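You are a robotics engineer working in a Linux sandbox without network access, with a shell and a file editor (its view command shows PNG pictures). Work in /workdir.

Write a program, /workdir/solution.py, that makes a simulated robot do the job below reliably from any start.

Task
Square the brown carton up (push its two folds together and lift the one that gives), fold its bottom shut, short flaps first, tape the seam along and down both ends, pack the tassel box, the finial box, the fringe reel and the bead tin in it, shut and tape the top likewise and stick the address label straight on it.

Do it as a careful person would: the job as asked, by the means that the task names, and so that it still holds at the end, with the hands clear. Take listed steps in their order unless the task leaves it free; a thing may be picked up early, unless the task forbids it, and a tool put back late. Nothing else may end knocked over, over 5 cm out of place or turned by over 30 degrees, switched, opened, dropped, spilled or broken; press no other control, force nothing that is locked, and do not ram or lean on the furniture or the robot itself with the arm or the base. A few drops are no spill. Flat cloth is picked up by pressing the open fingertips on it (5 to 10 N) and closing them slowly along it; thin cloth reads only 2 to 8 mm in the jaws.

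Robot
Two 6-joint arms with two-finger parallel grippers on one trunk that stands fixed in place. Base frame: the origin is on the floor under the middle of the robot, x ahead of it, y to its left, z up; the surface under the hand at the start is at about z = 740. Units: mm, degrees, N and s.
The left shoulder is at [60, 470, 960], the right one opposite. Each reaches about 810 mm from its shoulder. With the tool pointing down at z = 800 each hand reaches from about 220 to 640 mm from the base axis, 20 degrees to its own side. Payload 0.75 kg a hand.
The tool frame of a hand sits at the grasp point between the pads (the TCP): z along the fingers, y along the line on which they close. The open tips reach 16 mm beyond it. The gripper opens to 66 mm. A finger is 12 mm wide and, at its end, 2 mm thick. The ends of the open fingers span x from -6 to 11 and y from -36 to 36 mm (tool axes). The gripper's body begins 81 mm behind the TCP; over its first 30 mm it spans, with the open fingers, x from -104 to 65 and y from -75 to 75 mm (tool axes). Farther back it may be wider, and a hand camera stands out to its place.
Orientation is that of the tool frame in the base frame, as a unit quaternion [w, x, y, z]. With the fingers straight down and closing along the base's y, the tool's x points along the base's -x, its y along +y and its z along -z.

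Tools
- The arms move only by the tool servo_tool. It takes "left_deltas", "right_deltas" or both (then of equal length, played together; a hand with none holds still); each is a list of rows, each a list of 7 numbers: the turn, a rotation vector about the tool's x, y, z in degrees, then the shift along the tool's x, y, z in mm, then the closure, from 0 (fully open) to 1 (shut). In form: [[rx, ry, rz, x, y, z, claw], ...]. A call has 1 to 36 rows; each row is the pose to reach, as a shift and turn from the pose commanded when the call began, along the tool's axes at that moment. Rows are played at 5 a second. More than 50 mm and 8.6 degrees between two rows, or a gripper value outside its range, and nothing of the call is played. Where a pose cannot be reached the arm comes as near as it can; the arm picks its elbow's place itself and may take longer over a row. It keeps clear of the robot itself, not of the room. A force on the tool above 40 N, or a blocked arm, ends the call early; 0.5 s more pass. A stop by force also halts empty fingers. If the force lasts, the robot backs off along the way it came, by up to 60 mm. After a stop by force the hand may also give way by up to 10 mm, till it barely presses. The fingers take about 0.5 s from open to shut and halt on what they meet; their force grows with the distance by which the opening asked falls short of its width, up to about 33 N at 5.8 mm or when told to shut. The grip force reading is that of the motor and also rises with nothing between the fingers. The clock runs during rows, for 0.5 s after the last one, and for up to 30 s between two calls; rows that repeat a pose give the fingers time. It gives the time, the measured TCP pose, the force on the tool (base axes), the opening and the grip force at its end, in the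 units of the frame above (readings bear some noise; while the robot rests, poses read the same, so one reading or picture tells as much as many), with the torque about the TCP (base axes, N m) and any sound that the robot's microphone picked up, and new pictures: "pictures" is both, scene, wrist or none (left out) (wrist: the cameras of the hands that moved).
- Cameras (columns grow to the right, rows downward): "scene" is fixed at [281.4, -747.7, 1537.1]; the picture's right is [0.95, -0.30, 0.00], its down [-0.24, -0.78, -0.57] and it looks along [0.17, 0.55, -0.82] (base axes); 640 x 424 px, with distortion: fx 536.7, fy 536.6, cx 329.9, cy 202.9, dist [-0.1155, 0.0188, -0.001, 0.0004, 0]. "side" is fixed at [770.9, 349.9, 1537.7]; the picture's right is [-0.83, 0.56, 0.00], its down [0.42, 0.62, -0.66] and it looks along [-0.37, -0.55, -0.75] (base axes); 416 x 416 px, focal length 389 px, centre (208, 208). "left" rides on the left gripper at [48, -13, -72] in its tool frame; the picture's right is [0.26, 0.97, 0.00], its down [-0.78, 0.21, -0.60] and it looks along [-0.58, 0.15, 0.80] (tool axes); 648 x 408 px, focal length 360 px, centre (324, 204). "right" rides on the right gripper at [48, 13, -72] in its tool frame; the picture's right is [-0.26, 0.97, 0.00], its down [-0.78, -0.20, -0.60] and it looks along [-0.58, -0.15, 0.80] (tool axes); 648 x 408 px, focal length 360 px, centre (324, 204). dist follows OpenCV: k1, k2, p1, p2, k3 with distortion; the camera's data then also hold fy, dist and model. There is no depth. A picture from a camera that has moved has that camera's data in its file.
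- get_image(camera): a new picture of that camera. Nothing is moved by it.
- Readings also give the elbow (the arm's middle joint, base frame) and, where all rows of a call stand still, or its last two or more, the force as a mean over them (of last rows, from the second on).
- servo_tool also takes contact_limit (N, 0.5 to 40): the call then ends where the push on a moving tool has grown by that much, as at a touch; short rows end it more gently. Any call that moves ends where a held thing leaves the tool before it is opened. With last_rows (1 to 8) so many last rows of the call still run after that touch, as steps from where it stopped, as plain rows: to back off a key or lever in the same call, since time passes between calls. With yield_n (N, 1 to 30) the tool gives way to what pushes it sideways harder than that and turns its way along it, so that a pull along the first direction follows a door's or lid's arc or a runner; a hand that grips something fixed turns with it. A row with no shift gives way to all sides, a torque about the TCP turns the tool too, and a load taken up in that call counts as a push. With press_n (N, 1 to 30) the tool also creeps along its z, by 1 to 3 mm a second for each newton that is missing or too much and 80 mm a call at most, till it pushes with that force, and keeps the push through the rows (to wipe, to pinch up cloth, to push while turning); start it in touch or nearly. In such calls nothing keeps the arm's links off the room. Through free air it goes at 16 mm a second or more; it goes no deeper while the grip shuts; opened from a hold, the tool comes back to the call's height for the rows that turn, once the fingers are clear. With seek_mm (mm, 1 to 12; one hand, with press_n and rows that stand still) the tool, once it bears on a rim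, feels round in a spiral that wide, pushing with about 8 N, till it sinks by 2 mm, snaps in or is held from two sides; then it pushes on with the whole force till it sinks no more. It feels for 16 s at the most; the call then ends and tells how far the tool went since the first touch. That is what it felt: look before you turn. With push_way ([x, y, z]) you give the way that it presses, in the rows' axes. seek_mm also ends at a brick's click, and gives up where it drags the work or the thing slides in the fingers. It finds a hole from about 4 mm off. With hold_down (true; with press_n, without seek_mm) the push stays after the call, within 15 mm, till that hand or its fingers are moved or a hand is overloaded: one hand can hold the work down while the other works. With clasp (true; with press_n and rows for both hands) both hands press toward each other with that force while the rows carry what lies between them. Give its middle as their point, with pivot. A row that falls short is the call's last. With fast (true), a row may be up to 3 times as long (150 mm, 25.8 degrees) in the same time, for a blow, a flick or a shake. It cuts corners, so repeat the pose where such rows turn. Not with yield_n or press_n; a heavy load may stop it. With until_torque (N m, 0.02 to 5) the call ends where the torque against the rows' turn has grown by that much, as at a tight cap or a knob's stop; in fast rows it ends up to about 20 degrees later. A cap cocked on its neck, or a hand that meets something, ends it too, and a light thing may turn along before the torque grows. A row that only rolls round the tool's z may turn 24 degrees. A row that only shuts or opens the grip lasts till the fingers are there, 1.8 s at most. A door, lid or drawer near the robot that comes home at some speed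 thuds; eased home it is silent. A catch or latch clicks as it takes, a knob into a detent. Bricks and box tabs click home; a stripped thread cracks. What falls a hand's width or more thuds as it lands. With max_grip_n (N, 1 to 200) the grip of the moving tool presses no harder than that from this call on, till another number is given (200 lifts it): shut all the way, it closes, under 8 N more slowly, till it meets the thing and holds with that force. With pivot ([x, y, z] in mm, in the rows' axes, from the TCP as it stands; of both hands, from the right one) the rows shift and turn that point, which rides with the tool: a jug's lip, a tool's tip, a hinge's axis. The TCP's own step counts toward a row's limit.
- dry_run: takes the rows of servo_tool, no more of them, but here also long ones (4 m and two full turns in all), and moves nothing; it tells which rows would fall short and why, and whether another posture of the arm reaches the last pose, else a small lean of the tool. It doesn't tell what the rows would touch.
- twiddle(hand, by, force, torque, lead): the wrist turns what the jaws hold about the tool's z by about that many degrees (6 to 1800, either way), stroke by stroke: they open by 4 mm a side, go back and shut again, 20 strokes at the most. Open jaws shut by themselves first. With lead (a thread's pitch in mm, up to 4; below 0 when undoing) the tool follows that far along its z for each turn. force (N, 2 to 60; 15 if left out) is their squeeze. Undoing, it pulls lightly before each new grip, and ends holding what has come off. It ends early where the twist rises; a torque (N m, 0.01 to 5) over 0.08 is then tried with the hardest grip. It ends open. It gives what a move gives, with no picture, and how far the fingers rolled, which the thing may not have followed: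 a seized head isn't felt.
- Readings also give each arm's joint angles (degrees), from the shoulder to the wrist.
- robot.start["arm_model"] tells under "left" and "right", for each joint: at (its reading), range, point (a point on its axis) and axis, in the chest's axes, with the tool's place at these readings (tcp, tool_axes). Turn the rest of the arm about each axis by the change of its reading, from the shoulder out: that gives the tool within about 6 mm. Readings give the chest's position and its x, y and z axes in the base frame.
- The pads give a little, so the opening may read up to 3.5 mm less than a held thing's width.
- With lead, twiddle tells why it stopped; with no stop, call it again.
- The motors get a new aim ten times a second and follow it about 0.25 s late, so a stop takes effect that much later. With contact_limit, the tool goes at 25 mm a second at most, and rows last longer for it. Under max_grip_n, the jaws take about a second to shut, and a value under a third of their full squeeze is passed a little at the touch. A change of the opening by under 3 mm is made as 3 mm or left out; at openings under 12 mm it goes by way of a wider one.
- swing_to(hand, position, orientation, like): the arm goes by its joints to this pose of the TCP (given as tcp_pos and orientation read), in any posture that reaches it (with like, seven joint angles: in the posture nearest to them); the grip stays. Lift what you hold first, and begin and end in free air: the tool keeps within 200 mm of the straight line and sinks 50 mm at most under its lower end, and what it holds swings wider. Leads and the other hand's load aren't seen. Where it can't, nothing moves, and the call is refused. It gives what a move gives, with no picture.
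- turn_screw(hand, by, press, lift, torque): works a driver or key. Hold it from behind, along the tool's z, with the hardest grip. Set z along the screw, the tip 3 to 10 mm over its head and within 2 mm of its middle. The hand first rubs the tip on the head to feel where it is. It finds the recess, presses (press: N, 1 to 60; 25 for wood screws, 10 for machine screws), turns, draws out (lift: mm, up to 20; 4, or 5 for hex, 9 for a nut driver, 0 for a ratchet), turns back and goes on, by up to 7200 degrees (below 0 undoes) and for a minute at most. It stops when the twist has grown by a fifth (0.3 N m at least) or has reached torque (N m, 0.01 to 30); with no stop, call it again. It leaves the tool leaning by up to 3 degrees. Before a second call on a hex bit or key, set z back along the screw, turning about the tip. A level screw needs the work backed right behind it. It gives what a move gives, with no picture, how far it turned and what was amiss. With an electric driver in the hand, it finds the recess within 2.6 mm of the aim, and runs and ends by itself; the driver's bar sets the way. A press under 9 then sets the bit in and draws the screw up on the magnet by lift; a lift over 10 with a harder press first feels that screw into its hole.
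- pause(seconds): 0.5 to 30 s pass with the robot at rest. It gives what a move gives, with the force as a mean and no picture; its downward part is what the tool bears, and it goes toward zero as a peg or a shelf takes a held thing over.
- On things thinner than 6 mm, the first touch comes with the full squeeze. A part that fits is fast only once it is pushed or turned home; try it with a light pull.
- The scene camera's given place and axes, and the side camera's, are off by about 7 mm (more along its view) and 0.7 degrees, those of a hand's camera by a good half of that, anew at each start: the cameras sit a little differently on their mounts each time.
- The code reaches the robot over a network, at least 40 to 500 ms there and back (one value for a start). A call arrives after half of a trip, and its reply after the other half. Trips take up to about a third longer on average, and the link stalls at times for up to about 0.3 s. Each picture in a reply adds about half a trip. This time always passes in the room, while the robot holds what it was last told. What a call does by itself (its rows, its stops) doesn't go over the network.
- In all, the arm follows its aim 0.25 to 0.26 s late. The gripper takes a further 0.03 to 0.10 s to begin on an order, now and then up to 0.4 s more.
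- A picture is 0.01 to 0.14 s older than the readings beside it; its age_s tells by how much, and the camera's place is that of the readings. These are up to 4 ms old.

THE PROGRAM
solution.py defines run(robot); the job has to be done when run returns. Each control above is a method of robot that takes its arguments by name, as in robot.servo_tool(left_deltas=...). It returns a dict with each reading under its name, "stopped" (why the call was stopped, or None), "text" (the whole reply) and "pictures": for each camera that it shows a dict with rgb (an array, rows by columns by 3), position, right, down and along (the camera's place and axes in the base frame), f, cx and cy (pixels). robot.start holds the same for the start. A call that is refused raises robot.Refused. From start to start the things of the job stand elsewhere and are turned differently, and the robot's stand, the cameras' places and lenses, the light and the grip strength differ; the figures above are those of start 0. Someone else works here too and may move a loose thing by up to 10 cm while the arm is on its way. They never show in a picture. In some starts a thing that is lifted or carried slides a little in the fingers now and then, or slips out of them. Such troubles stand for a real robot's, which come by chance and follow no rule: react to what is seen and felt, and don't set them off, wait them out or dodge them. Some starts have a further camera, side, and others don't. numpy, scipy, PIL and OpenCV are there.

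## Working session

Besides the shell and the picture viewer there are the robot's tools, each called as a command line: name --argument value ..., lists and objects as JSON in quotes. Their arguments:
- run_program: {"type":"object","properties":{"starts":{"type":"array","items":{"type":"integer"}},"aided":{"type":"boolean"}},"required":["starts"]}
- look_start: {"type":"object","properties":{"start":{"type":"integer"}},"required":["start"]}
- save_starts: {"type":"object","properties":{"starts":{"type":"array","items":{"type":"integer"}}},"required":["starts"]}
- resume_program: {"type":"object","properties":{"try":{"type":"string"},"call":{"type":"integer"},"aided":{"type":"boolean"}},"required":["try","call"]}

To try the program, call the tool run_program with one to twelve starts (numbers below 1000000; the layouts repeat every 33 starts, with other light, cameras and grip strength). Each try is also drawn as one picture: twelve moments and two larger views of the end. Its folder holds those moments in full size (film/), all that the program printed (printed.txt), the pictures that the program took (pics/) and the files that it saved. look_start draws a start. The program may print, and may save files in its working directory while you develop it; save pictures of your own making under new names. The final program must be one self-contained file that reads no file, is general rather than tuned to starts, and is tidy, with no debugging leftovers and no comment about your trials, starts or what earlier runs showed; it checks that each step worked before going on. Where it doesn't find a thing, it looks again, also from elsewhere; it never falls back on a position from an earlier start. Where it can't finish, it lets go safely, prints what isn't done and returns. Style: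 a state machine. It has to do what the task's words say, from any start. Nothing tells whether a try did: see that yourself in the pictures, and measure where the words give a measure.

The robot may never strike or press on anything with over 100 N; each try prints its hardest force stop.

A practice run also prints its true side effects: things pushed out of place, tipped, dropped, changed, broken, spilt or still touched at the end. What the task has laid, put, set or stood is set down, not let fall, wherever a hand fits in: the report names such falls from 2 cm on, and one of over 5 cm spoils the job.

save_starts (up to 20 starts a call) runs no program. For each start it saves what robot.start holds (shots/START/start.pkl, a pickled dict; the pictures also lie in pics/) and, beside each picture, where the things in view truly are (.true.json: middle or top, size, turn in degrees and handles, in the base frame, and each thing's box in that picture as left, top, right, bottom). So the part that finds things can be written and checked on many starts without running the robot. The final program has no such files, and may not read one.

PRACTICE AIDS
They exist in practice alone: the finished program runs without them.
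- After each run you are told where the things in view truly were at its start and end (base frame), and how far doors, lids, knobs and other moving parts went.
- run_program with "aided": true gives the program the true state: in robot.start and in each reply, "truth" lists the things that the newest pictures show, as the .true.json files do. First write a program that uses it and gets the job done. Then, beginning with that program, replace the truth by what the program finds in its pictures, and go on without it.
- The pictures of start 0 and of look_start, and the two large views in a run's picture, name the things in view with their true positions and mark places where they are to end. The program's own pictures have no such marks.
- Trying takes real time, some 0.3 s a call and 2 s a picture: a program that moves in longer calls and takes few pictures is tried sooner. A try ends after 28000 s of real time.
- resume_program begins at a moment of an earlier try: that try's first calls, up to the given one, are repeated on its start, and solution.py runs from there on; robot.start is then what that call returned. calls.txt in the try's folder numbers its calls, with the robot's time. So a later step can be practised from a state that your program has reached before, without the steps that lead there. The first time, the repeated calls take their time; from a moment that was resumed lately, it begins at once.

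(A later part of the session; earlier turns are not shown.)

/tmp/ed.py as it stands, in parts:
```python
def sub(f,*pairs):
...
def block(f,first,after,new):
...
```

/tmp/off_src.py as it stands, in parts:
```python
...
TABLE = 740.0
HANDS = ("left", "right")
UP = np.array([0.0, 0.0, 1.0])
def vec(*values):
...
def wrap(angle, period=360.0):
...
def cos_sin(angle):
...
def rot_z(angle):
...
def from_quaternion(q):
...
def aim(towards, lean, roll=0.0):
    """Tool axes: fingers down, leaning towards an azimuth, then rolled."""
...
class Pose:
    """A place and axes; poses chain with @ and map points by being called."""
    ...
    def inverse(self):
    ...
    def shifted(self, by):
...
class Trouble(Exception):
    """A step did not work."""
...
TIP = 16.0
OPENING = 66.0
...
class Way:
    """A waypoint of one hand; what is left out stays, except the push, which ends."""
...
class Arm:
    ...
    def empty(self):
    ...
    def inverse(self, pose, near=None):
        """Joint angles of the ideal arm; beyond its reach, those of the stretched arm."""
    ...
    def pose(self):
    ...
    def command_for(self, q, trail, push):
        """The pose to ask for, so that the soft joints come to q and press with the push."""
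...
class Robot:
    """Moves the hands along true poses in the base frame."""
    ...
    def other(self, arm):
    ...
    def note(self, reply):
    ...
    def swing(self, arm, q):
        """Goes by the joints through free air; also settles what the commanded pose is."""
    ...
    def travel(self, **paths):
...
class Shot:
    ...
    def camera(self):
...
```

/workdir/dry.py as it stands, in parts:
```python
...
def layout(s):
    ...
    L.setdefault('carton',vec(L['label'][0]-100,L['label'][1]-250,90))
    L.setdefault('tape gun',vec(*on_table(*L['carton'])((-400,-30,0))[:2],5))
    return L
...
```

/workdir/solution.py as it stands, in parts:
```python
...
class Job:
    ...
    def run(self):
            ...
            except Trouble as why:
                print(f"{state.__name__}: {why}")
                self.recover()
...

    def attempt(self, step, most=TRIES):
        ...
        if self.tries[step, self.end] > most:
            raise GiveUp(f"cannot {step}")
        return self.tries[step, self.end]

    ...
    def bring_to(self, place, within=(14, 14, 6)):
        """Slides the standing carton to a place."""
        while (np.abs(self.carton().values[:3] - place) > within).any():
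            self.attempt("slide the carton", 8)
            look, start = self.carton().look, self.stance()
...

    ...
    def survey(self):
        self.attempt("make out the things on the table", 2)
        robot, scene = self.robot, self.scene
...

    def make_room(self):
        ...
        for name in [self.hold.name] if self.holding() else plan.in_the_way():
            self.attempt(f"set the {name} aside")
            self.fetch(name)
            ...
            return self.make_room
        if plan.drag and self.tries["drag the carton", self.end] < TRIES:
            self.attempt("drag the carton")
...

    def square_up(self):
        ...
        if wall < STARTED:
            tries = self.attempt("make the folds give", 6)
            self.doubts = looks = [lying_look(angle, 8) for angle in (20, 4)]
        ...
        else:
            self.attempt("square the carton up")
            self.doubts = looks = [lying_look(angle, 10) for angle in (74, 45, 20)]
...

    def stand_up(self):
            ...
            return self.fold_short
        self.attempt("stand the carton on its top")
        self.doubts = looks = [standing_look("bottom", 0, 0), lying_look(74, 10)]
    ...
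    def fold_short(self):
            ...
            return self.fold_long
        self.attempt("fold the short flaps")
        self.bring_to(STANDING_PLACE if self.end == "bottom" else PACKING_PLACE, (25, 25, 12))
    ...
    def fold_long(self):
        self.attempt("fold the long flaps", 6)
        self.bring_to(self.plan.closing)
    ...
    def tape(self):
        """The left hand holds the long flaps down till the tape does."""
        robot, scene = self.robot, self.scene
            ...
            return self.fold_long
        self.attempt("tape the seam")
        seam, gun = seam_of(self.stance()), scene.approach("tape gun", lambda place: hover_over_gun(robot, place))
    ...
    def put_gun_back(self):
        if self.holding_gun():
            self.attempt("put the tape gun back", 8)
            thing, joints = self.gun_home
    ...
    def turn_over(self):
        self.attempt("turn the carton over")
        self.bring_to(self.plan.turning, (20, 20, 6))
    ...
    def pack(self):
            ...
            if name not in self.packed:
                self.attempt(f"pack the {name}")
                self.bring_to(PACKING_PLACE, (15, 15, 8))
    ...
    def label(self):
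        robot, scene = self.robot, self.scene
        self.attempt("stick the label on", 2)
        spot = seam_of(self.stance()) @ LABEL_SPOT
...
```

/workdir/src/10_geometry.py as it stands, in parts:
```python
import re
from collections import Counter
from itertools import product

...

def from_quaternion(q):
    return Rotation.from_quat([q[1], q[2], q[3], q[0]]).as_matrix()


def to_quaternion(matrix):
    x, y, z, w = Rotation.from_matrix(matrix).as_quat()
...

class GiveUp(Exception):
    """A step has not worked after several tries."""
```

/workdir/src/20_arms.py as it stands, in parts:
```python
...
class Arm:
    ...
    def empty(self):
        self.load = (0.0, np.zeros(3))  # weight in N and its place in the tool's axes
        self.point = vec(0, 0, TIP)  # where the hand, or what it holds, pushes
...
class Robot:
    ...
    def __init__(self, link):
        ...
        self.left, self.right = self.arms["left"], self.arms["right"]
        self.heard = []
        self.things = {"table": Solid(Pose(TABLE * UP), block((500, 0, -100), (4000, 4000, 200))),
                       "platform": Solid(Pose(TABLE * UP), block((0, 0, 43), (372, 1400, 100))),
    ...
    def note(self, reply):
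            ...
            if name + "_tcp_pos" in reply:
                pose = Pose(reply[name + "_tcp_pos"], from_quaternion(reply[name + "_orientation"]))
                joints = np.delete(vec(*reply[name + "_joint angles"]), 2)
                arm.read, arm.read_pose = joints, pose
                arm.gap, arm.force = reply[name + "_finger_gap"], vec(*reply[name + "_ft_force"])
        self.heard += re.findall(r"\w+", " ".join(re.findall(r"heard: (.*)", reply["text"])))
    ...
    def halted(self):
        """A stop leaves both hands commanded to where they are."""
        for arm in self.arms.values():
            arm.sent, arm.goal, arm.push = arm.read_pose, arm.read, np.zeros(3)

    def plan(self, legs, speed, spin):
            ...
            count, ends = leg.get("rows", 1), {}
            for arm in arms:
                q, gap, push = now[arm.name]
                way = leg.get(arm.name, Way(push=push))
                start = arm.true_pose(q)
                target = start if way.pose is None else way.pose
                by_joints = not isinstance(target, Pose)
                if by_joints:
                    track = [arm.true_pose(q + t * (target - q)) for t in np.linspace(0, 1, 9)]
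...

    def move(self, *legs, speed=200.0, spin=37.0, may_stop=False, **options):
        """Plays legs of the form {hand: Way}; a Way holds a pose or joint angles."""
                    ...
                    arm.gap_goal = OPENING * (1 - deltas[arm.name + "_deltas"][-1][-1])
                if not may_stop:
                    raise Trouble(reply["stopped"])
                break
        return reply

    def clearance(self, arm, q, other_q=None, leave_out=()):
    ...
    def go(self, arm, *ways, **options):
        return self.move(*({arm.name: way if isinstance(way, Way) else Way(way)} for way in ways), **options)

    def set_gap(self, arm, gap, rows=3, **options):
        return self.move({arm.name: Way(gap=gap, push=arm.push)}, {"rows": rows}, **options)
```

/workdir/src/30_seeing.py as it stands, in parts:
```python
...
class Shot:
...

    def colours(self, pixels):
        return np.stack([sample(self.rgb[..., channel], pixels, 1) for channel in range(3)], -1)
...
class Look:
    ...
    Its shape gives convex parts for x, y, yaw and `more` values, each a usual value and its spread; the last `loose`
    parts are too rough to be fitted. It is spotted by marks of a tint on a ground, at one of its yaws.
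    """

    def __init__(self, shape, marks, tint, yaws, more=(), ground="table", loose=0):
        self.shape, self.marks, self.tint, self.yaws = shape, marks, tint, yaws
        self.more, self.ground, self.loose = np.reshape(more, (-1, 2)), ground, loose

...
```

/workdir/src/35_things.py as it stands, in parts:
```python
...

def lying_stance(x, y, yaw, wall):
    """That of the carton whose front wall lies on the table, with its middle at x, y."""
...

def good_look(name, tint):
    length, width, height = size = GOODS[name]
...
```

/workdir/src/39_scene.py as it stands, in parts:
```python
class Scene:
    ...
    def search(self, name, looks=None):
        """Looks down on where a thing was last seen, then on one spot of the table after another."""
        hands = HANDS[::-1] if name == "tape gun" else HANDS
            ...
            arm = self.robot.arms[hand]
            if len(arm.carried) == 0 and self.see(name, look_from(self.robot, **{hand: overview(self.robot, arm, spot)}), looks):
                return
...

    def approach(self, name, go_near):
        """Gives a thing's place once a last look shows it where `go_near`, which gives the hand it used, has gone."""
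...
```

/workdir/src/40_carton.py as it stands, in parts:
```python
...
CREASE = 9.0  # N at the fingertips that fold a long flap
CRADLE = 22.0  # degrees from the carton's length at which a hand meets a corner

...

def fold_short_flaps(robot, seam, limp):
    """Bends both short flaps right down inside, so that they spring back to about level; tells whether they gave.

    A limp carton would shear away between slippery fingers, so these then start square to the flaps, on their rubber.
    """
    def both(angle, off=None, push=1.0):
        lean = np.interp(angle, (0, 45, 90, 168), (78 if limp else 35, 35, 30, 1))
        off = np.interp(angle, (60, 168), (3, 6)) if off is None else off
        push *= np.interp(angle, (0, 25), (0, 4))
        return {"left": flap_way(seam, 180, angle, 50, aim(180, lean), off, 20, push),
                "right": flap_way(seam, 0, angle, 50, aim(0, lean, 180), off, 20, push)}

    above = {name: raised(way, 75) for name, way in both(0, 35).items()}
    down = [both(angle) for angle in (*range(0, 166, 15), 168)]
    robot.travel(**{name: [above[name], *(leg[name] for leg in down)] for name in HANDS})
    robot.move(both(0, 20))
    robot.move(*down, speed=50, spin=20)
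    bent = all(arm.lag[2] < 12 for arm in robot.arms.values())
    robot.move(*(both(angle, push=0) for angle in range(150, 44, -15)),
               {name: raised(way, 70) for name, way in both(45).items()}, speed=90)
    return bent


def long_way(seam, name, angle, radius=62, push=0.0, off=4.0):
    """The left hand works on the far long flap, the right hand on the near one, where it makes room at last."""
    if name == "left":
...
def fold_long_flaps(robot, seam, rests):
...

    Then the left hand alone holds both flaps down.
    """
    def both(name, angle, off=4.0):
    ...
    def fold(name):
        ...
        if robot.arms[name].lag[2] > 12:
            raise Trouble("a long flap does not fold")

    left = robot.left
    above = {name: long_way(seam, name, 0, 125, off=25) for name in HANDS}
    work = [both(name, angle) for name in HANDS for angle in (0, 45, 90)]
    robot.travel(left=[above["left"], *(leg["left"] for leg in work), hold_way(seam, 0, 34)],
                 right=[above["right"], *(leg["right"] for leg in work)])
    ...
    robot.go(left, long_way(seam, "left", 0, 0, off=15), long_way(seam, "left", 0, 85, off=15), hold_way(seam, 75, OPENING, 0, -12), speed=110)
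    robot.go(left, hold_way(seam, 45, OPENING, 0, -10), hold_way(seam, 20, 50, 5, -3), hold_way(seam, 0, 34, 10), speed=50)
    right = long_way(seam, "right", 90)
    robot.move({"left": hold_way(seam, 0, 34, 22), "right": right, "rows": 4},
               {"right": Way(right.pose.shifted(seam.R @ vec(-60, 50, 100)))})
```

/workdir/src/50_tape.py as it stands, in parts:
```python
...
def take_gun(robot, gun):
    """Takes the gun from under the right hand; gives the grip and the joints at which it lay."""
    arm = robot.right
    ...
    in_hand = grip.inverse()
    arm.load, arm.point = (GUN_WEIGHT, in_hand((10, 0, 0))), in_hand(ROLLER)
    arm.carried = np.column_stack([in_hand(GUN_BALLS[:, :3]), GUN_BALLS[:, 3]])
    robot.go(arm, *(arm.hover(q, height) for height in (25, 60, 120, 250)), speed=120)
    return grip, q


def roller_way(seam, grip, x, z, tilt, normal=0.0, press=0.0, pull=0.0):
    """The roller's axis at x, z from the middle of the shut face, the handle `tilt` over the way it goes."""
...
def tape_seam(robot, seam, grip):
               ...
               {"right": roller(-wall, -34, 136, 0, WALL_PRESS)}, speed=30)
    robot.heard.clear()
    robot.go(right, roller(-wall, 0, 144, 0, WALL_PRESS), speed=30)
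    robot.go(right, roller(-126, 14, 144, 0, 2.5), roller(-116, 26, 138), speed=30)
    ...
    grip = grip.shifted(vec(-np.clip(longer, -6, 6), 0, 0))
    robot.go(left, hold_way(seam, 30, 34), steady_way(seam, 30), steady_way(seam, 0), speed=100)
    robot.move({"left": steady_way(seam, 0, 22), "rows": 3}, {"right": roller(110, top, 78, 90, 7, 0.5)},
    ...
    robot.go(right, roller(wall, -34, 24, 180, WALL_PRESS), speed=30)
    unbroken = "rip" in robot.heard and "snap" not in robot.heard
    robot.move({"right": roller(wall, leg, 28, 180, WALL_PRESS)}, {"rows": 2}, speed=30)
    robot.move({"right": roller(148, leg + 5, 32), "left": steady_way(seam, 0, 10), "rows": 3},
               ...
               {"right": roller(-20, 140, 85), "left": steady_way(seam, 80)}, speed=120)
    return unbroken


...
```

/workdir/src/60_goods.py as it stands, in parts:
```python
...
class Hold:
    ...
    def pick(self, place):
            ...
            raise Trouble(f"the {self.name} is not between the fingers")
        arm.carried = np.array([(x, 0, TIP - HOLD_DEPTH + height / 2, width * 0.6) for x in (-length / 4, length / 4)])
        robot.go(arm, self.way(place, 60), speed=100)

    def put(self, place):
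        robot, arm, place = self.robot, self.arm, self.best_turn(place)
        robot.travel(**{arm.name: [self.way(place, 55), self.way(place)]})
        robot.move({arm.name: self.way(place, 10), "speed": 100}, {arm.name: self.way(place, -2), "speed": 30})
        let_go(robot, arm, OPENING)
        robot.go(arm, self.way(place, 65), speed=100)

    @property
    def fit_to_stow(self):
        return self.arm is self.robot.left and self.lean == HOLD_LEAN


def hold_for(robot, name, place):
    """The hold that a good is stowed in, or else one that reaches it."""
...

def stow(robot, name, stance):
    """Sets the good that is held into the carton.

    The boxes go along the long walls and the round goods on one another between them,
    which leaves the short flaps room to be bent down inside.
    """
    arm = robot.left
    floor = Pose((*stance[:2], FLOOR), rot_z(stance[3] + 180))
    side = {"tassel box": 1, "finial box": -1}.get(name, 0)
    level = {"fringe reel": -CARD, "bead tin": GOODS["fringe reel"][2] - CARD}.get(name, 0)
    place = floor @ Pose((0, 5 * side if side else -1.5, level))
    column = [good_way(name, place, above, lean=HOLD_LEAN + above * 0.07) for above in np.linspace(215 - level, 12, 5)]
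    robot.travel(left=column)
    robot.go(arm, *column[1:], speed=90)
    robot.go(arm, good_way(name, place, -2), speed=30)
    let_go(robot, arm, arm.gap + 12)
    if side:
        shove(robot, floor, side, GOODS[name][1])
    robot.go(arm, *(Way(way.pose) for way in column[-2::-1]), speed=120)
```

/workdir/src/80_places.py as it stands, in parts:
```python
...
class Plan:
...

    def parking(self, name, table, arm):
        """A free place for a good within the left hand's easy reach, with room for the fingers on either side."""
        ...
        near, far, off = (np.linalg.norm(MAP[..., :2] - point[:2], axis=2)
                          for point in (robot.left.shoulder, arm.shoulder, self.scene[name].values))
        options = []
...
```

View /workdir/v/a.png

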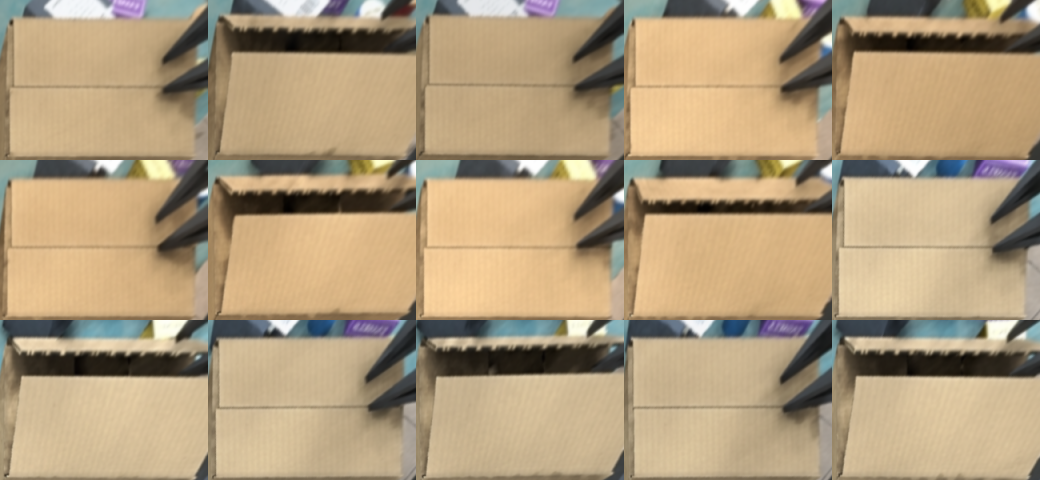

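```bash
cd /workdir; cat > /tmp/e.py <<'E'
exec(open('dev/ed.py').read())
sub('10_geometry','''class GiveUp(Exception):''','''class Slip(Trouble):
    """What a hand held has left its fingers."""


class GiveUp(Exception):''')
sub('20_arms','''        self.load = (0.0, np.zeros(3))''','''        self.held = 0.0  # the width of what the fingers hold
        self.load = (0.0, np.zeros(3))''',
'''        """A stop leaves both hands commanded to where they are."""
        for arm in self.arms.values():
            arm.sent, arm.goal, arm.push = arm.read_pose, arm.read, np.zeros(3)
''','''        """A stop leaves both hands commanded to stay where they are."""
        for arm in self.arms.values():
            arm.goal, arm.trail, arm.push = arm.read, np.zeros(6), np.zeros(3)
            arm.sent = arm.command_for(arm.read, arm.trail, arm.push)
''','''                pose = Pose(reply[name + "_tcp_pos"], from_quaternion(reply[name + "_orientation"]))
                joints = np.delete(vec(*reply[name + "_joint angles"]), 2)
                arm.read, arm.read_pose = joints, pose
''','''                arm.read = np.delete(vec(*reply[name + "_joint angles"]), 2)
''','''spin=37.0, may_stop=False, **options):''','''spin=37.0, **options):''',
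'''                if not may_stop:
                    raise Trouble(reply["stopped"])
                break
        return reply
''','''            for arm in arms:
                if arm.gap < arm.held - 13:
                    arm.empty()
                    raise Slip(f"the {arm.name} hand has lost what it held")
            if reply["stopped"]:
                raise Trouble(reply["stopped"])
''','''    @property
    def lag(self):''','''    @property
    def busy(self):
        return self.held > 0 or self.push.any()

    @property
    def lag(self):''','''        return self.move(*({arm.name: way if''','''        self.move(*({arm.name: way if''','''        return self.move({arm.name: Way(gap=gap, push''','''        self.move({arm.name: Way(gap=gap, push''',
'''        self.heard = []
''','','''        self.heard += re.findall(r"\\w+", " ".join(re.findall(r"heard: (.*)", reply["text"])))
''','')
sub('10_geometry','import re\n','','''def from_quaternion(q):
    return Rotation.from_quat([q[1], q[2], q[3], q[0]]).as_matrix()


''','')
sub('30_seeing','''    parts are too rough to be fitted. It is spotted by marks of a tint on a ground, at one of its yaws.
''','''    parts are too rough to be fitted. It is spotted by marks of a tint on a ground, at one of its yaws.
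    `up` tells which side of it is up.
''','''ground="table", loose=0):
''','''ground="table", loose=0, up=None):
''','''self.ground, self.loose = np.reshape(more, (-1, 2)), ground, loose''','''self.ground, self.loose, self.up = np.reshape(more, (-1, 2)), ground, loose, up''')
block('35_things','def lying_stance','def good_look','''def stance_of(up, x, y, yaw, wall=90.0):
    """That of the carton with an end up, or its side: then x, y is the middle of the front wall, which lies on the table."""
    if up in STANDING:
        return vec(x, y, STANDING[up], yaw, 180 * (up == "bottom"))
    c, s = cos_sin(wall)
    return vec(*on_table(x, y, yaw)((-c * WIDTH / 2, 0, CARD + s * WIDTH / 2)), yaw, 90)


def lying_look(wall, spread, bottom=0):
    def shape(x, y, yaw, wall):
        return carton_parts(pose_of(stance_of("side", x, y, yaw, wall)), wall, bottom=[bottom] * 4)

    c, s = cos_sin(wall)
    marks = [block((-c * WIDTH / 2, -bottom / 2, 5), (LENGTH + c * WIDTH, 268 - bottom, 10 + s * WIDTH))]
    return Look(shape, marks, "tan", range(45, 136, 3), [(wall, spread)], up="side")


def standing_look(end, short, far, near, wall=90):
    """The carton with that end up, and its short flaps and each long one there at about these angles."""
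    def shape(x, y, yaw, wall, *flaps):
        return carton_parts(Pose((x, y, STANDING[end]), rot_z(yaw)), wall, flaps, [90 * (end == "top")] * 4)

    marks = [block((0, 0, STANDING[end] - TABLE), (LENGTH, WIDTH, 1))]
    return Look(shape, marks, "tan", range(70, 161, 6), [(wall, 6), (far, 6), (short, 4), (near, 6), (short, 4)], up=end)


def sheet_look(height):
    """The label alone, level at a height."""
    sheet = LABEL_SHEET + (height - TABLE) * UP
    return Look(rigid(sheet), [sheet], "white", range(0, 180, 5), ground="not white")


''')
sub('39_scene','if len(arm.carried) == 0 and','if not arm.busy and','''    def approach(self''','''    def confirm(self, names):
        """Looks whether these things still lie where they were seen, and seeks those that do not."""
        robot, shots = self.robot, []
        for name in names:
            if name in self.things and not any(shot.shows(self[name].place.p) for shot in shots):
                stand_by(robot, robot.right)
                shots += look_from(robot, left=overview(robot, robot.left, self[name].place.p))
            if not (shots and self.see(name, shots)):
                self.search(name)

    def approach(self''')
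sub('30_seeing','''    def colours(self, pixels):''','''    def shows(self, point):
        return self.depth(point) > 30 and sample(self.free, self.project(block(point, (90, 90, 0)))).all()

    def colours(self, pixels):''')

sub('40_carton','''CRADLE = 22.0''','''SPRUNG = 50.0  # degrees at which a long flap comes to rest once it has been folded
CRADLE = 22.0''')
block('40_carton','def fold_short_flaps','def long_way','''def fold_short_flaps(robot, seam, limp):
    """Bends both short flaps right down inside, so that they spring back to about level; tells whether they gave.

    A limp carton would shear away between slippery fingers, so these then start square to the flaps, on their rubber.
    """
    def both(angle, off=None, push=1.0):
        lean = np.interp(angle, (0, 57, 90, 170), (92 if limp else 35, 35, 30, 1))
        gap = np.interp(angle, (60, 120), (60 if limp else 20, 20))
        off = np.interp(angle, (0, 60, 170), (0 if limp else 3, 3, 4)) if off is None else off
        push *= np.interp(angle, (0, 25), (0, 6))
        return {"left": flap_way(seam, 180, angle, 50, aim(180, lean), off, gap, push),
                "right": flap_way(seam, 0, angle, 50, aim(0, lean, 180), off, gap, push)}

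    above = {name: raised(way, 75) for name, way in both(0, 35).items()}
    down = [both(angle) for angle in (*range(0, 166, 15), 170)]
    robot.travel(**{name: [above[name], *(leg[name] for leg in down)] for name in HANDS})
    robot.move(both(0, 20))
    robot.move(*down, {"rows": 3}, speed=50, spin=20)
    bent = all(arm.lag[2] < 12 for arm in robot.arms.values())
    robot.move(*(both(angle, push=0) for angle in range(150, 59, -15)),
               {name: raised(way, 80) for name, way in both(60).items()}, speed=90)
    return bent


''')
sub('40_carton','''    Then the left hand alone holds both flaps down.
''','''    The angles of rest are brought up to date. Then the left hand alone holds both flaps down.
''','''            raise Trouble("a long flap does not fold")
''','''            raise Trouble("a long flap does not fold")
        rests[name] = SPRUNG
''','hold_way(seam, 0, 34)],','hold_way(seam, 0, ASTRIDE)],',
'''hold_way(seam, 20, 50, 5, -3), hold_way(seam, 0, 34, 10), speed=50)''','''hold_way(seam, 20, 54, 5, 2), hold_way(seam, 0, ASTRIDE, 10, 9), speed=50)''',
'''hold_way(seam, 0, 34, 22), "right": right''','''hold_way(seam, 0, ASTRIDE, HOLDING, 9), "right": right''',
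'''seam.R @ vec(-60, 50, 100)))})''','''seam.R @ vec(-60, 50, 100)))})
    if left.lag[2] > 12:
        raise Trouble("the long flaps do not stay down")


def hold_down(robot, seam):
    """Sets the left fingertips on the carton that is already shut."""
    robot.travel(left=[hold_way(seam, 70, ASTRIDE), hold_way(seam, 0, ASTRIDE)])
    robot.move({"left": hold_way(seam, 0, ASTRIDE)}, {"left": hold_way(seam, 0, ASTRIDE, HOLDING), "rows": 4}, speed=60)


def is_shut(shot, seam):
    """Shut flaps are evenly bright, while those that have sprung up leave a dark gap."""
    face = np.stack(np.meshgrid(np.arange(-105.0, -20, 3), np.arange(-70.0, 70), CARD), -1)[:, :, 0]
    across = np.median(shot.colours(shot.project(seam(face))).mean(2), axis=1)
    across = np.median(sliding_window_view(across, 11), axis=1)
    return across.min() > 0.55 * np.median(across)''','''SPRUNG = 50.0''','''HOLDING, ASTRIDE = 23.0, 42.0  # N and mm between the fingers that hold both long flaps down
SPRUNG = 50.0''')

sub('50_tape','''    robot.heard.clear()
''','','''    unbroken = "rip" in robot.heard and "snap" not in robot.heard
''','','''    return unbroken
''','''

def is_taped(shots, seam):
    """Whether the strip shows, redder than the card beside it, all along the seam and well down both ends."""
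    end = LENGTH / 2 + CARD
    spots = [((x, 0, CARD), UP) for x in range(-110, 111, 10)]
    spots += [((side * end, 0, -down), vec(side, 0, 0)) for side in (-1, 1) for down in (15, 25, 35)]

    def redness(shot, point, offsets):
        red, green, _ = np.median(shot.colours(shot.project(seam(vec(*point) + np.outer(offsets, (0, 1, 0))))), axis=0)
        return np.log((red + 0.01) / (green + 0.01))

    def shows(shot, point, normal):
        facing = (seam.inverse()(shot.camera().p) - point) @ normal > 0
        strip = min(redness(shot, point, side * np.arange(3, 10)) for side in (-1, 1))
        return facing and strip > redness(shot, point, np.r_[-58:-42, 42:58]) + 0.035

    return all(any(shows(shot, *spot) for shot in shots) for spot in spots)
''','hold_way(seam, 30, 34)','hold_way(seam, 30, ASTRIDE)','''    arm.load, arm.point = (GUN_WEIGHT''','''    arm.held, arm.load, arm.point = HANDLE_WIDTH, (GUN_WEIGHT''')

sub('60_goods','''        arm.carried = np.array([(x, 0, TIP''','''        arm.held = arm.gap
        arm.carried = np.array([(x, 0, TIP''',
'''        robot.move({arm.name: self.way(place, 10), "speed": 100}, {arm.name: self.way(place, -2), "speed": 30})
        let_go(robot, arm, OPENING)
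        robot.go(arm, self.way(place, 65), speed=100)
''','''        robot.move({arm.name: self.way(place, 16)}, {"rows": 1}, speed=60)
        free = arm.lag[2] < 9
        if free:
            robot.go(arm, self.way(place, -2), speed=30)
            let_go(robot, arm, OPENING)
        robot.go(arm, self.way(place, 65), speed=100)
        return free
''','''    def put(self, place):
''','''    def put(self, place):
        """Sets the good down, unless something is felt in the way; tells which."""
''')
block('60_goods','def stow(',None,'''def floor_of(stance):
    return Pose((*stance[:2], FLOOR), rot_z(stance[3] + 180))


def stow(robot, name, floor):
    """Sets the good that is held into the carton.

    The boxes go along the long walls and the round goods on one another between them,
    which leaves the short flaps room to be bent down inside.
    """
    arm, side = robot.left, SIDES.get(name, 0)
    level = {"fringe reel": -CARD, "bead tin": GOODS["fringe reel"][2] - CARD}.get(name, 0)
    place = floor @ Pose((0, 5 * side if side else -1.5, level))
    column = [good_way(name, place, above, lean=HOLD_LEAN + above * 0.07) for above in np.linspace(215 - level, 12, 5)]
    try:
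        robot.travel(left=column)
        robot.go(arm, *column[1:], speed=90)
        robot.go(arm, good_way(name, place, -2), speed=30)
        let_go(robot, arm, arm.gap + 12)
    except Slip:
        if (np.abs(floor.inverse()(arm.pose.p)[:2]) > (80, 55)).any():
            raise
        robot.go(arm, *(way for way in column if way.pose.p[2] < arm.pose.p[2]), column[-1], speed=90)
    if side:
        shove(robot, floor, side, GOODS[name][1])
    robot.go(arm, *(Way(way.pose) for way in column[-2::-1]), speed=120)
''') if 0 else None
s=open('src/60_goods.py').read(); s=s[:s.index('def stow(')]+'''def stow(robot, name, stance):
    """Sets the good that is held into the carton.

    The boxes go along the long walls and the round goods on one another between them,
    which leaves the short flaps room to be bent down inside.
    """
    arm = robot.left
    floor = Pose((*stance[:2], FLOOR), rot_z(stance[3] + 180))
    side = {"tassel box": 1, "finial box": -1}.get(name, 0)
    level = {"fringe reel": -CARD, "bead tin": GOODS["fringe reel"][2] - CARD}.get(name, 0)
    place = floor @ Pose((0, 5 * side if side else -1.5, level))
    column = [good_way(name, place, above, lean=HOLD_LEAN + above * 0.07) for above in np.linspace(215 - level, 12, 5)]
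    try:
        robot.travel(left=column)
        robot.go(arm, *column[1:], speed=90)
        robot.go(arm, good_way(name, place, -2), speed=30)
        let_go(robot, arm, arm.gap + 12)
    except Slip:
        if (np.abs(floor.inverse()(arm.pose.p)[:2]) > (80, 55)).any():
            raise
        let_go(robot, arm, 40)
        robot.go(arm, *(way for way in column[:-1] if way.pose.p[2] < arm.pose.p[2]), column[-2], speed=90)
    if side:
        shove(robot, floor, side, GOODS[name][1])
    robot.go(arm, *(Way(way.pose) for way in column[-2::-1]), speed=120)
'''
open('src/60_goods.py','w').write(s)
E
cat dev/ed.py; python3 /tmp/e.py
cat > src/85_job.py <<'E'
# ---------------------------------------------------------------- the job

FOLD_PUSH = 17.0  # N at the first try
STARTED = 10.0  # degrees between the walls, from which a light push opens them further
SQUARED = 60.0  # degrees between the walls, from which the clasp does the rest
TRIES = 4  # at a step
MOST_TROUBLES = 12


class Job:
    """A state machine. A state acts, checks and names the next state; after a trouble it comes again."""

    def __init__(self, link):
        self.robot = Robot(link)
        self.scene = Scene(self.robot)
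        self.table = self.plan = self.gun_home = self.hold = self.picked_at = None
        self.doubts = []  # the looks that the carton may have since it was handled
        self.shots = []  # the last pictures of it
        self.packed = []
        self.tries = Counter()
        self.begin("bottom")

    def begin(self, end):
        self.end = end  # of the carton, which is to be closed next
        self.short, self.rests = 0, dict.fromkeys(HANDS, 0)  # the angles of its short flaps and of each hand's long one
        self.level = False  # the short flaps are taken to lie low enough for the long ones

    def run(self):
        state, troubles = self.survey, 0
        try:
            while state:
                try:
                    state = state()
                except Trouble as why:
                    print(f"{state.__name__}: {why}")
                    troubles += 1
                    if troubles > MOST_TROUBLES:
                        raise GiveUp("too much has gone wrong")
                    self.recover()
        except GiveUp as why:
            print(f"Not done: the job from the step '{state.__name__}' at the carton's {self.end} on ({why}).")
            self.withdraw()

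    def attempt(self, step, most=TRIES):
        self.tries[step, self.end] += 1
        if self.tries[step, self.end] > most:
            raise GiveUp(f"cannot {step}")
        return self.tries[step, self.end]

    def recover(self):
        """Backs both hands out of whatever they were doing."""
        robot = self.robot
        with suppress(Trouble):
            robot.move({name: Way(arm.pose @ Pose((0, 0, -20))) for name, arm in robot.arms.items()}, speed=60)
        for arm in robot.arms.values():
            with suppress(Trouble):
                robot.go(arm, *(arm.hover(arm.goal, share * min(1000 - arm.pose.p[2], 200)) for share in (0.3, 0.6, 1)), speed=100)
                robot.swing(arm, arm.read)

    def withdraw(self):
        """Puts down what is held and takes the hands away."""
        self.recover()
        with suppress(Trouble):
            if self.holding():
                self.set_aside()
            if self.holding_gun():
                return_gun(self.robot, self.gun_home[1])
        for arm in self.robot.arms.values():
            with suppress(Trouble):
                if not arm.held:
                    stand_by(self.robot, arm)

    # The carton

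    def carton(self):
        """The carton; the free hands look at it anew if it has been handled."""
        if self.doubts:
            robot, middle = self.robot, np.vstack(self.scene["carton"].parts()).mean(0)
            self.shots = look_from(robot, **{name: carton_view(robot, arm, middle) for name, arm in robot.arms.items() if not arm.busy})
            if not self.scene.see("carton", self.shots, self.doubts):
                self.shots = self.scene.search("carton", self.doubts)
            self.doubts = []
        return self.scene["carton"]

    def expect(self, place, *looks):
        self.scene.note("carton", Thing(looks[0], *place[:3]))
        self.doubts = list(looks)

    def standing(self, shut=False):
        """The standing carton's look, with the long flaps shut or at rest."""
        return standing_look(self.end, self.short, *((90, 90) if shut else self.rests.values()))

    def stance(self):
        carton = self.carton()
        return stance_of(carton.look.up, *carton.values[:4])

    def is_at(self, place, within):
        return (np.abs(self.carton().values[:3] - place) <= within).all()

    def is_shut(self):
        seam = seam_of(self.stance())
        shut = is_shut(self.shots[-1], seam)
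        self.scene.see("carton", self.shots, [self.standing(shut)])
        return shut

    def bring_to(self, place, within=(14, 14, 6)):
        """Slides the standing carton to a place."""
        while not self.is_at(place, within):
            self.attempt("slide the carton", 10)
            look, start = self.carton().look, self.stance()
            self.doubts = [look]
            slide_carton(self.robot, start, stance_of(self.end, *place))
            self.expect(place, look)

    # The goods

    def holding(self):
        return self.hold is not None and self.hold.arm.held > 0 and not self.holding_gun()

    def holding_gun(self):
        return self.robot.right.held == HANDLE_WIDTH

    def fetch(self, name):
        def hover(place):
            self.hold = hold_for(self.robot, name, place)
            stand_by(self.robot, self.robot.other(self.hold.arm))
            self.hold.hover(place)
            return self.hold.arm

        if not self.holding():
            self.picked_at = self.scene.approach(name, hover)
            self.hold.pick(self.picked_at)

    @contextmanager
    def carrying(self):
        """The good that is held is no thing on the table, unless it slips: then it is taken to lie under the hand."""
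        name, look = self.hold.name, LOOKS[self.hold.name]
        self.scene.forget(name)
        try:
            yield
        except Slip:
            self.scene.note(name, Thing(look, *self.hold.arm.pose.p[:2], self.picked_at.yaw))
            raise

    def set_aside(self):
        """Puts the good that is held where the work leaves it alone, or back if that place is taken.

        The right hand only hands it on.
        """
        hold = self.hold
        place = on_table(*self.plan.parking(hold.name, self.picked_at.p, self.table, hold.arm))
        with self.carrying():
            if not hold.put(place):
                place = self.picked_at
                if not hold.put(place):
                    raise Trouble(f"no place for the {hold.name}")
        self.scene.note(hold.name, Thing(LOOKS[hold.name], *place.p[:2], place.yaw))
        if place is self.picked_at:
            self.scene.confirm([name for name in GOODS if name not in self.packed])

    # The states

    def survey(self):
        self.attempt("make out the things on the table", 2)
        robot, scene = self.robot, self.scene
        for arm in robot.arms.values():
            robot.swing(arm, arm.read)
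        shots = look_round(robot)
        for name, thing in calibrate(shots, list(robot.arms.values())).items():
            scene.note(name, thing)
        for name in LOOKS:
            if name not in scene.things:
                scene.search(name)
        self.table = table_in(shots, scene.things.values())
        return self.make_room

    def make_room(self):
        """Sets aside the goods that are in the way."""
        self.plan = plan = Plan(self.scene)
        plan.choose_opening()
        if not self.holding() and not plan.in_the_way():
            self.scene.confirm(GOODS)
        for name in [self.hold.name] if self.holding() else plan.in_the_way():
            if self.attempt(f"set the {name} aside", 6) > 3 and not self.holding():
                continue
            self.fetch(name)
            self.set_aside()
            return self.make_room
        return self.draw_near

    def draw_near(self):
        """Draws the flat carton to where both hands can open it."""
        carton, plan = self.carton(), self.plan
        plan.choose_opening()
        if not plan.drag or self.tries["drag the carton", self.end] == TRIES:
            return self.square_up
        self.attempt("drag the carton")
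        self.doubts = [carton.look]
        drag_carton(self.robot, carton.place, plan.drag)
        self.expect(plan.opening, lying_look(FLAT, 1))
        return self.draw_near

    def square_up(self):
        carton = self.carton()
        wall = carton.values[3]
        if wall > SQUARED:
            return self.stand_up
        if wall < STARTED:
            tries = self.attempt("make the folds give", 6)
            self.doubts = looks = [lying_look(angle, 8) for angle in (20, 4)]
            start_folds(self.robot, carton.place, max(wall, FLAT), min(FOLD_PUSH + 4 * (tries - 1), 32))
        else:
            self.attempt("square the carton up")
            self.doubts = looks = [lying_look(angle, 10) for angle in (74, 45, 20)]
            square_carton(self.robot, carton.place, wall)
        self.expect(carton.values, *looks)
        return self.square_up

    def stand_up(self):
        """The clasp also makes the carton truly square."""
        carton = self.carton()
        slant = abs(carton.values[3] - 90)
        if carton.look.up == "bottom" and slant < 10 and self.is_at(STANDING_PLACE, (25, 25, 12)):
            return self.fold_short
        if carton.look.up == "side" and carton.values[3] < SQUARED:
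            return self.square_up
        self.attempt("stand the carton on its top", 6)
        start = self.stance()
        self.doubts = looks = [self.standing(), lying_look(74, 10)]
        turn_carton(self.robot, start, stance_of("bottom", *STANDING_PLACE), (0, 180), (20, -15), 25 + 55 * np.tan(np.radians(slant)))
        self.expect(STANDING_PLACE, *looks)
        return self.stand_up

    def fold_short(self):
        self.attempt("fold the short flaps")
        limp = self.end == "bottom" and not self.short
        if not limp:
            self.bring_to(STANDING_PLACE if self.end == "bottom" else PACKING_PLACE, (25, 25, 12))
        elif abs(self.carton().values[3] - 90) > 10 or not self.is_at(STANDING_PLACE, (25, 25, 12)):
            return self.stand_up
        place, seam = self.carton().values[:3], seam_of(self.stance())
        self.doubts = [self.standing(), *[standing_look("bottom", 0, 0, 0, 115)] * limp]
        if fold_short_flaps(self.robot, seam, limp):
            self.doubts[0] = standing_look(self.end, 90, 0, 0)
            if self.is_at(place, (25, 25, 12)):
                self.short, self.level = 90, True
                return self.fold_long
        return self.fold_short

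    def fold_long(self):
        if not self.level and not any(self.rests.values()):
            return self.fold_short
        self.attempt("fold the long flaps", 6)
        if self.doubts:
            self.doubts = [self.standing()]
        self.bring_to(self.plan.closing)
        place, seam = self.carton().values, seam_of(self.stance())
        self.doubts, self.level = [self.standing()], False
        fold_long_flaps(self.robot, seam, self.rests)
        self.expect(place, self.standing(shut=True), self.standing())
        return self.tape

    def tape(self):
        """The left hand holds the long flaps down till the tape does."""
        robot, scene = self.robot, self.scene
        if not robot.left.busy:
            return self.put_gun_back
        self.attempt("tape the seam", 5)
        if not self.is_shut():
            raise Trouble("the long flaps are not shut")
        seam = seam_of(self.stance())
        self.doubts = [self.standing(shut=True), self.standing()]
        gun = scene.approach("tape gun", lambda place: hover_over_gun(robot, place))
        self.gun_home = self.gun_home or (scene["tape gun"], gun_grip(robot.right, gun)[1])
        grip = take_gun(robot, gun)
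        scene.forget("tape gun")
        tape_seam(robot, seam, grip)
        return self.put_gun_back

    def put_gun_back(self):
        if self.holding_gun():
            self.attempt("put the tape gun back", 8)
            thing, joints = self.gun_home
            stand_by(self.robot, self.robot.left)
            return_gun(self.robot, joints)
            self.scene.note("tape gun", thing)
        self.doubts = [self.standing(shut=True), self.standing()]
        return self.check_tape

    def check_tape(self):
        if not self.is_shut():
            return self.fold_long
        if is_taped(self.shots, seam_of(self.stance())) or self.tries["tape the seam", self.end] > 2:
            return self.turn_over if self.end == "bottom" else self.label
        self.bring_to(self.plan.closing)
        hold_down(self.robot, seam_of(self.stance()))
        self.doubts = [self.standing(shut=True)]
        return self.tape

    def turn_over(self):
        up, place = self.carton().look.up, self.plan.turning
        if up == "top":
            self.begin("top")
            return self.pack
        self.attempt("turn the carton over")
        if up == "bottom":
            self.bring_to(place, (20, 20, 6))
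        start = self.stance()
        self.doubts = looks = [standing_look("top", 0, 0, 0), lying_look(90, 2, 90), self.standing(shut=True)]
        turn_carton(self.robot, start, stance_of("top", *place), range(-30, 31, 10), (0, 25))
        self.expect(place, *looks)
        return self.turn_over

    def pack(self):
        for name in GOODS:
            if name not in self.packed:
                self.attempt(f"pack the {name}", 5)
                if self.holding() and not self.is_at(PACKING_PLACE, (15, 15, 8)):
                    self.set_aside()
                self.bring_to(PACKING_PLACE, (15, 15, 8))
                stance = self.stance()
                self.fetch(name)
                if not self.hold.fit_to_stow:
                    self.set_aside()
                    return self.pack
                self.doubts = [self.standing()]
                with self.carrying():
                    stow(self.robot, name, stance)
                self.packed.append(name)
                return self.pack
        return self.fold_short

    def label(self):
        robot, scene = self.robot, self.scene
        self.attempt("stick the label on", 3)
        spot = seam_of(self.stance()) @ LABEL_SPOT
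        label = scene.approach("label", lambda place: hover_over_label(robot, place)).shifted(LABEL[2] * UP)
        grip = label_grip(robot, label, spot)
        self.doubts = [self.standing(shut=True)]
        take_label(robot, label, grip, spot)
        stick_label(robot, spot, grip)
        return self.check_label

    def check_label(self):
        spot = seam_of(self.stance()) @ LABEL_SPOT
        label = locate(self.shots, [sheet_look(spot.p[2])], (), (*spot.p[:2], spot.yaw))
        if label is None:
            return self.label
        print(f"The label is on, {abs(wrap(label.values[2] - spot.yaw, 90)):.0f} degrees askew.")
        return None


def run(robot):
    Job(robot).run()
E
cat > /tmp/e.py <<'E'
exec(open('dev/ed.py').read())
sub('10_geometry','from itertools','from contextlib import contextmanager, suppress\nfrom itertools')
sub('39_scene','''            if not arm.busy and self.see(name, look_from(self.robot, **{hand: overview(self.robot, arm, spot)}), looks):
                return
''','''            if not arm.busy:
                shots = look_from(self.robot, **{hand: overview(self.robot, arm, spot)})
                if self.see(name, shots, looks):
                    return shots
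''','then on one spot of the table after another."""','then on one spot of the table after another; gives the pictures."""')
sub('50_tape','gives the grip and the joints at which it lay.','gives the grip.','    return grip, q\n\n\ndef roller_way','    return grip\n\n\ndef roller_way')
sub('80_places','def parking(self, name, table, arm):','def parking(self, name, start, table, arm):','arm.shoulder, self.scene[name].values))','arm.shoulder, start))')
E
python3 /tmp/e.py; cat dry.py; cat dryall.sh; cat mk.sh
```

```text
def sub(f,*pairs):
    p=f if f.startswith(('dev/','dry')) else f'src/{f}.py'; s=open(p).read()
    for a,b in zip(pairs[::2],pairs[1::2]):
        assert s.count(a)>=1,(f,a)
        s=s.replace(a,b)
    open(p,'w').write(s)
def block(f,first,after,new):
    p=f if f.startswith(('dev/','dry')) else f'src/{f}.py'; s=open(p).read(); a=s.index(first); b=s.index(after,a+1) if after else len(s)
    open(p,'w').write(s[:a]+new+s[b:])
# dry.py [starts..] : the whole job offline, kinematic, with the truth for vision; prints the least clearances of each step
import sys
exec(open('/workdir/dev/off.py').read()); exec(open('/workdir/dev/col.py').read())
from truth import things
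TABLES=pickle.load(open('/workdir/dev/tables.pkl','rb'))
def layout(s):
    T=things(s)
    for f in sorted(glob.glob(f'/workdir/runs/*_start{s}/survey.pkl'))[-1:]: T={**T,**pickle.load(open(f,'rb'))[1]}
    for f in sorted(glob.glob(f'/workdir/runs/*_start{s}/truth0.pkl'))[-1:]: T={**T,**pickle.load(open(f,'rb'))}
    L={n:vec(*T[t]['centre'][:2],wrap(T[t]['yaw']+{'carton':180,'label':90}.get(n,0))) for n,t in TN.items() if t in T}
    L.setdefault('carton',vec(L['label'][0]-100,L['label'][1]-250,90))
    L.setdefault('tape gun',vec(*on_table(*L['carton'])((-400,-30,0))[:2],5))
    return L
LIMIT=8; VERBOSE='-v' in sys.argv
def dry(s):
    g=globals(); L=layout(s); job=Job(FakeLink(s)); r=job.robot; d=Dry(r); g['D']=d; d.scene=job.scene; out=[]
    g['snap']=lambda *a:None
    g['calibrate']=lambda *a:{n:Thing(LOOKS[n],*v) for n,v in L.items()}
    def table(*a):
        if s in TABLES: return TABLES[s]
        P=np.array(list(L.values())); x=max(185,min(290,P[1:,0].min()-45)); return (MAP[...,0]>x)&(MAP[...,1]<max(P[:,1].max()+130,300))
    g['table_in']=table
    job.scene.see=lambda name,shots,looks=None:(looks and job.scene.note(name,Thing(looks[0],*job.scene[name].values[:3]))) or True
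    def watch(fn,skip=(),grip=None):
        meth=fn in('hover','pick','put'); f=ORIG.setdefault(fn,getattr(Hold,fn) if meth else g[fn])
        def w(*a,**k):
            old=d.skip; nm=a[0].name if meth else a[1] if fn=='stow' else ''; d.skip=set(skip)|{nm}
            if fn=='pick': d.grip=GOODS[nm][1]
            if fn=='take_gun': d.grip=22
            f0=len(d.frames)
            try: res=f(*a,**k)
            finally:
                t=d.take(LIMIT); d.skip=old
                if t or VERBOSE: out.append(f'{fn} {nm[:4]}@{f0}-{len(d.frames)} {t}')
            if fn=='take_gun': d.gun=res[0]
            if fn in('put','stow','return_gun'): d.grip=None
            if fn=='put': parks.append((nm[:4],a[0].arm.name[0],int(a[0].lean),*a[1].p[:2].round().astype(int).tolist()))
            if fn=='drag_carton': parks.append(('drag',*np.round(a[2]).astype(int).tolist()))
            return res
        setattr(Hold,fn,w) if meth else g.__setitem__(fn,w)
    parks=[]
    for fn in ('look_from','hover','pick','put','hover_over_gun','return_gun'): watch(fn)
    for fn in ('drag_carton','start_folds','square_carton','turn_carton','slide_carton','fold_short_flaps','fold_long_flaps','tape_seam','stow','stick_label'): watch(fn,['carton'])
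    watch('take_gun',['tape gun']); watch('take_label',['label'])
    job.recover=lambda:(_ for _ in ()).throw(SystemExit)
    t0=time.time()
    try: job.run()
    except SystemExit: pass
    p=job.plan
    print(f'#{s} {"" if d.rows>2500 else "INCOMPLETE"} {d.rows/5:.0f}s {d.calls}c cpu{time.time()-t0:.0f} open',p.opening.round(),'E',p.closing[:2],'turn',p.turning[:2],parks)
    for o in out: print('     ',o)
    sys.stdout.flush(); return job,d
ORIG={}
if __name__=='__main__':
    A=sys.argv[1:]; idx=[int(a[1:]) for a in A if a[0]=='@']
    for s in [int(a) for a in A if a.isdigit()]: job,d=dry(s)
    if idx: draw([d.frames[i] for i in idx])
#!/bin/bash
cd /workdir; (python3 dry.py 0 1 2 3 4 5 6 7 8 9 10 11 > /tmp/d1.txt 2>&1 &  python3 dry.py 12 13 14 15 16 17 18 19 20 21 22 > /tmp/d2.txt 2>&1; wait); cat /tmp/d1.txt /tmp/d2.txt | sed "s/[(),']//g; s/ l 15//g; s/  */ /g" | cut -c1-200
#!/bin/bash
# mk.sh ['python line' | file].. : solution.py = sources + dev wrapper + extras
cd /workdir; (for f in src/[1-8]*.py dev/dev.py; do cat $f; echo; echo; done; for x in "$@"; do if [ -f "$x" ]; then cat "$x"; else echo "$x"; fi; done) > solution.py; python3 -m py_compile solution.py
```

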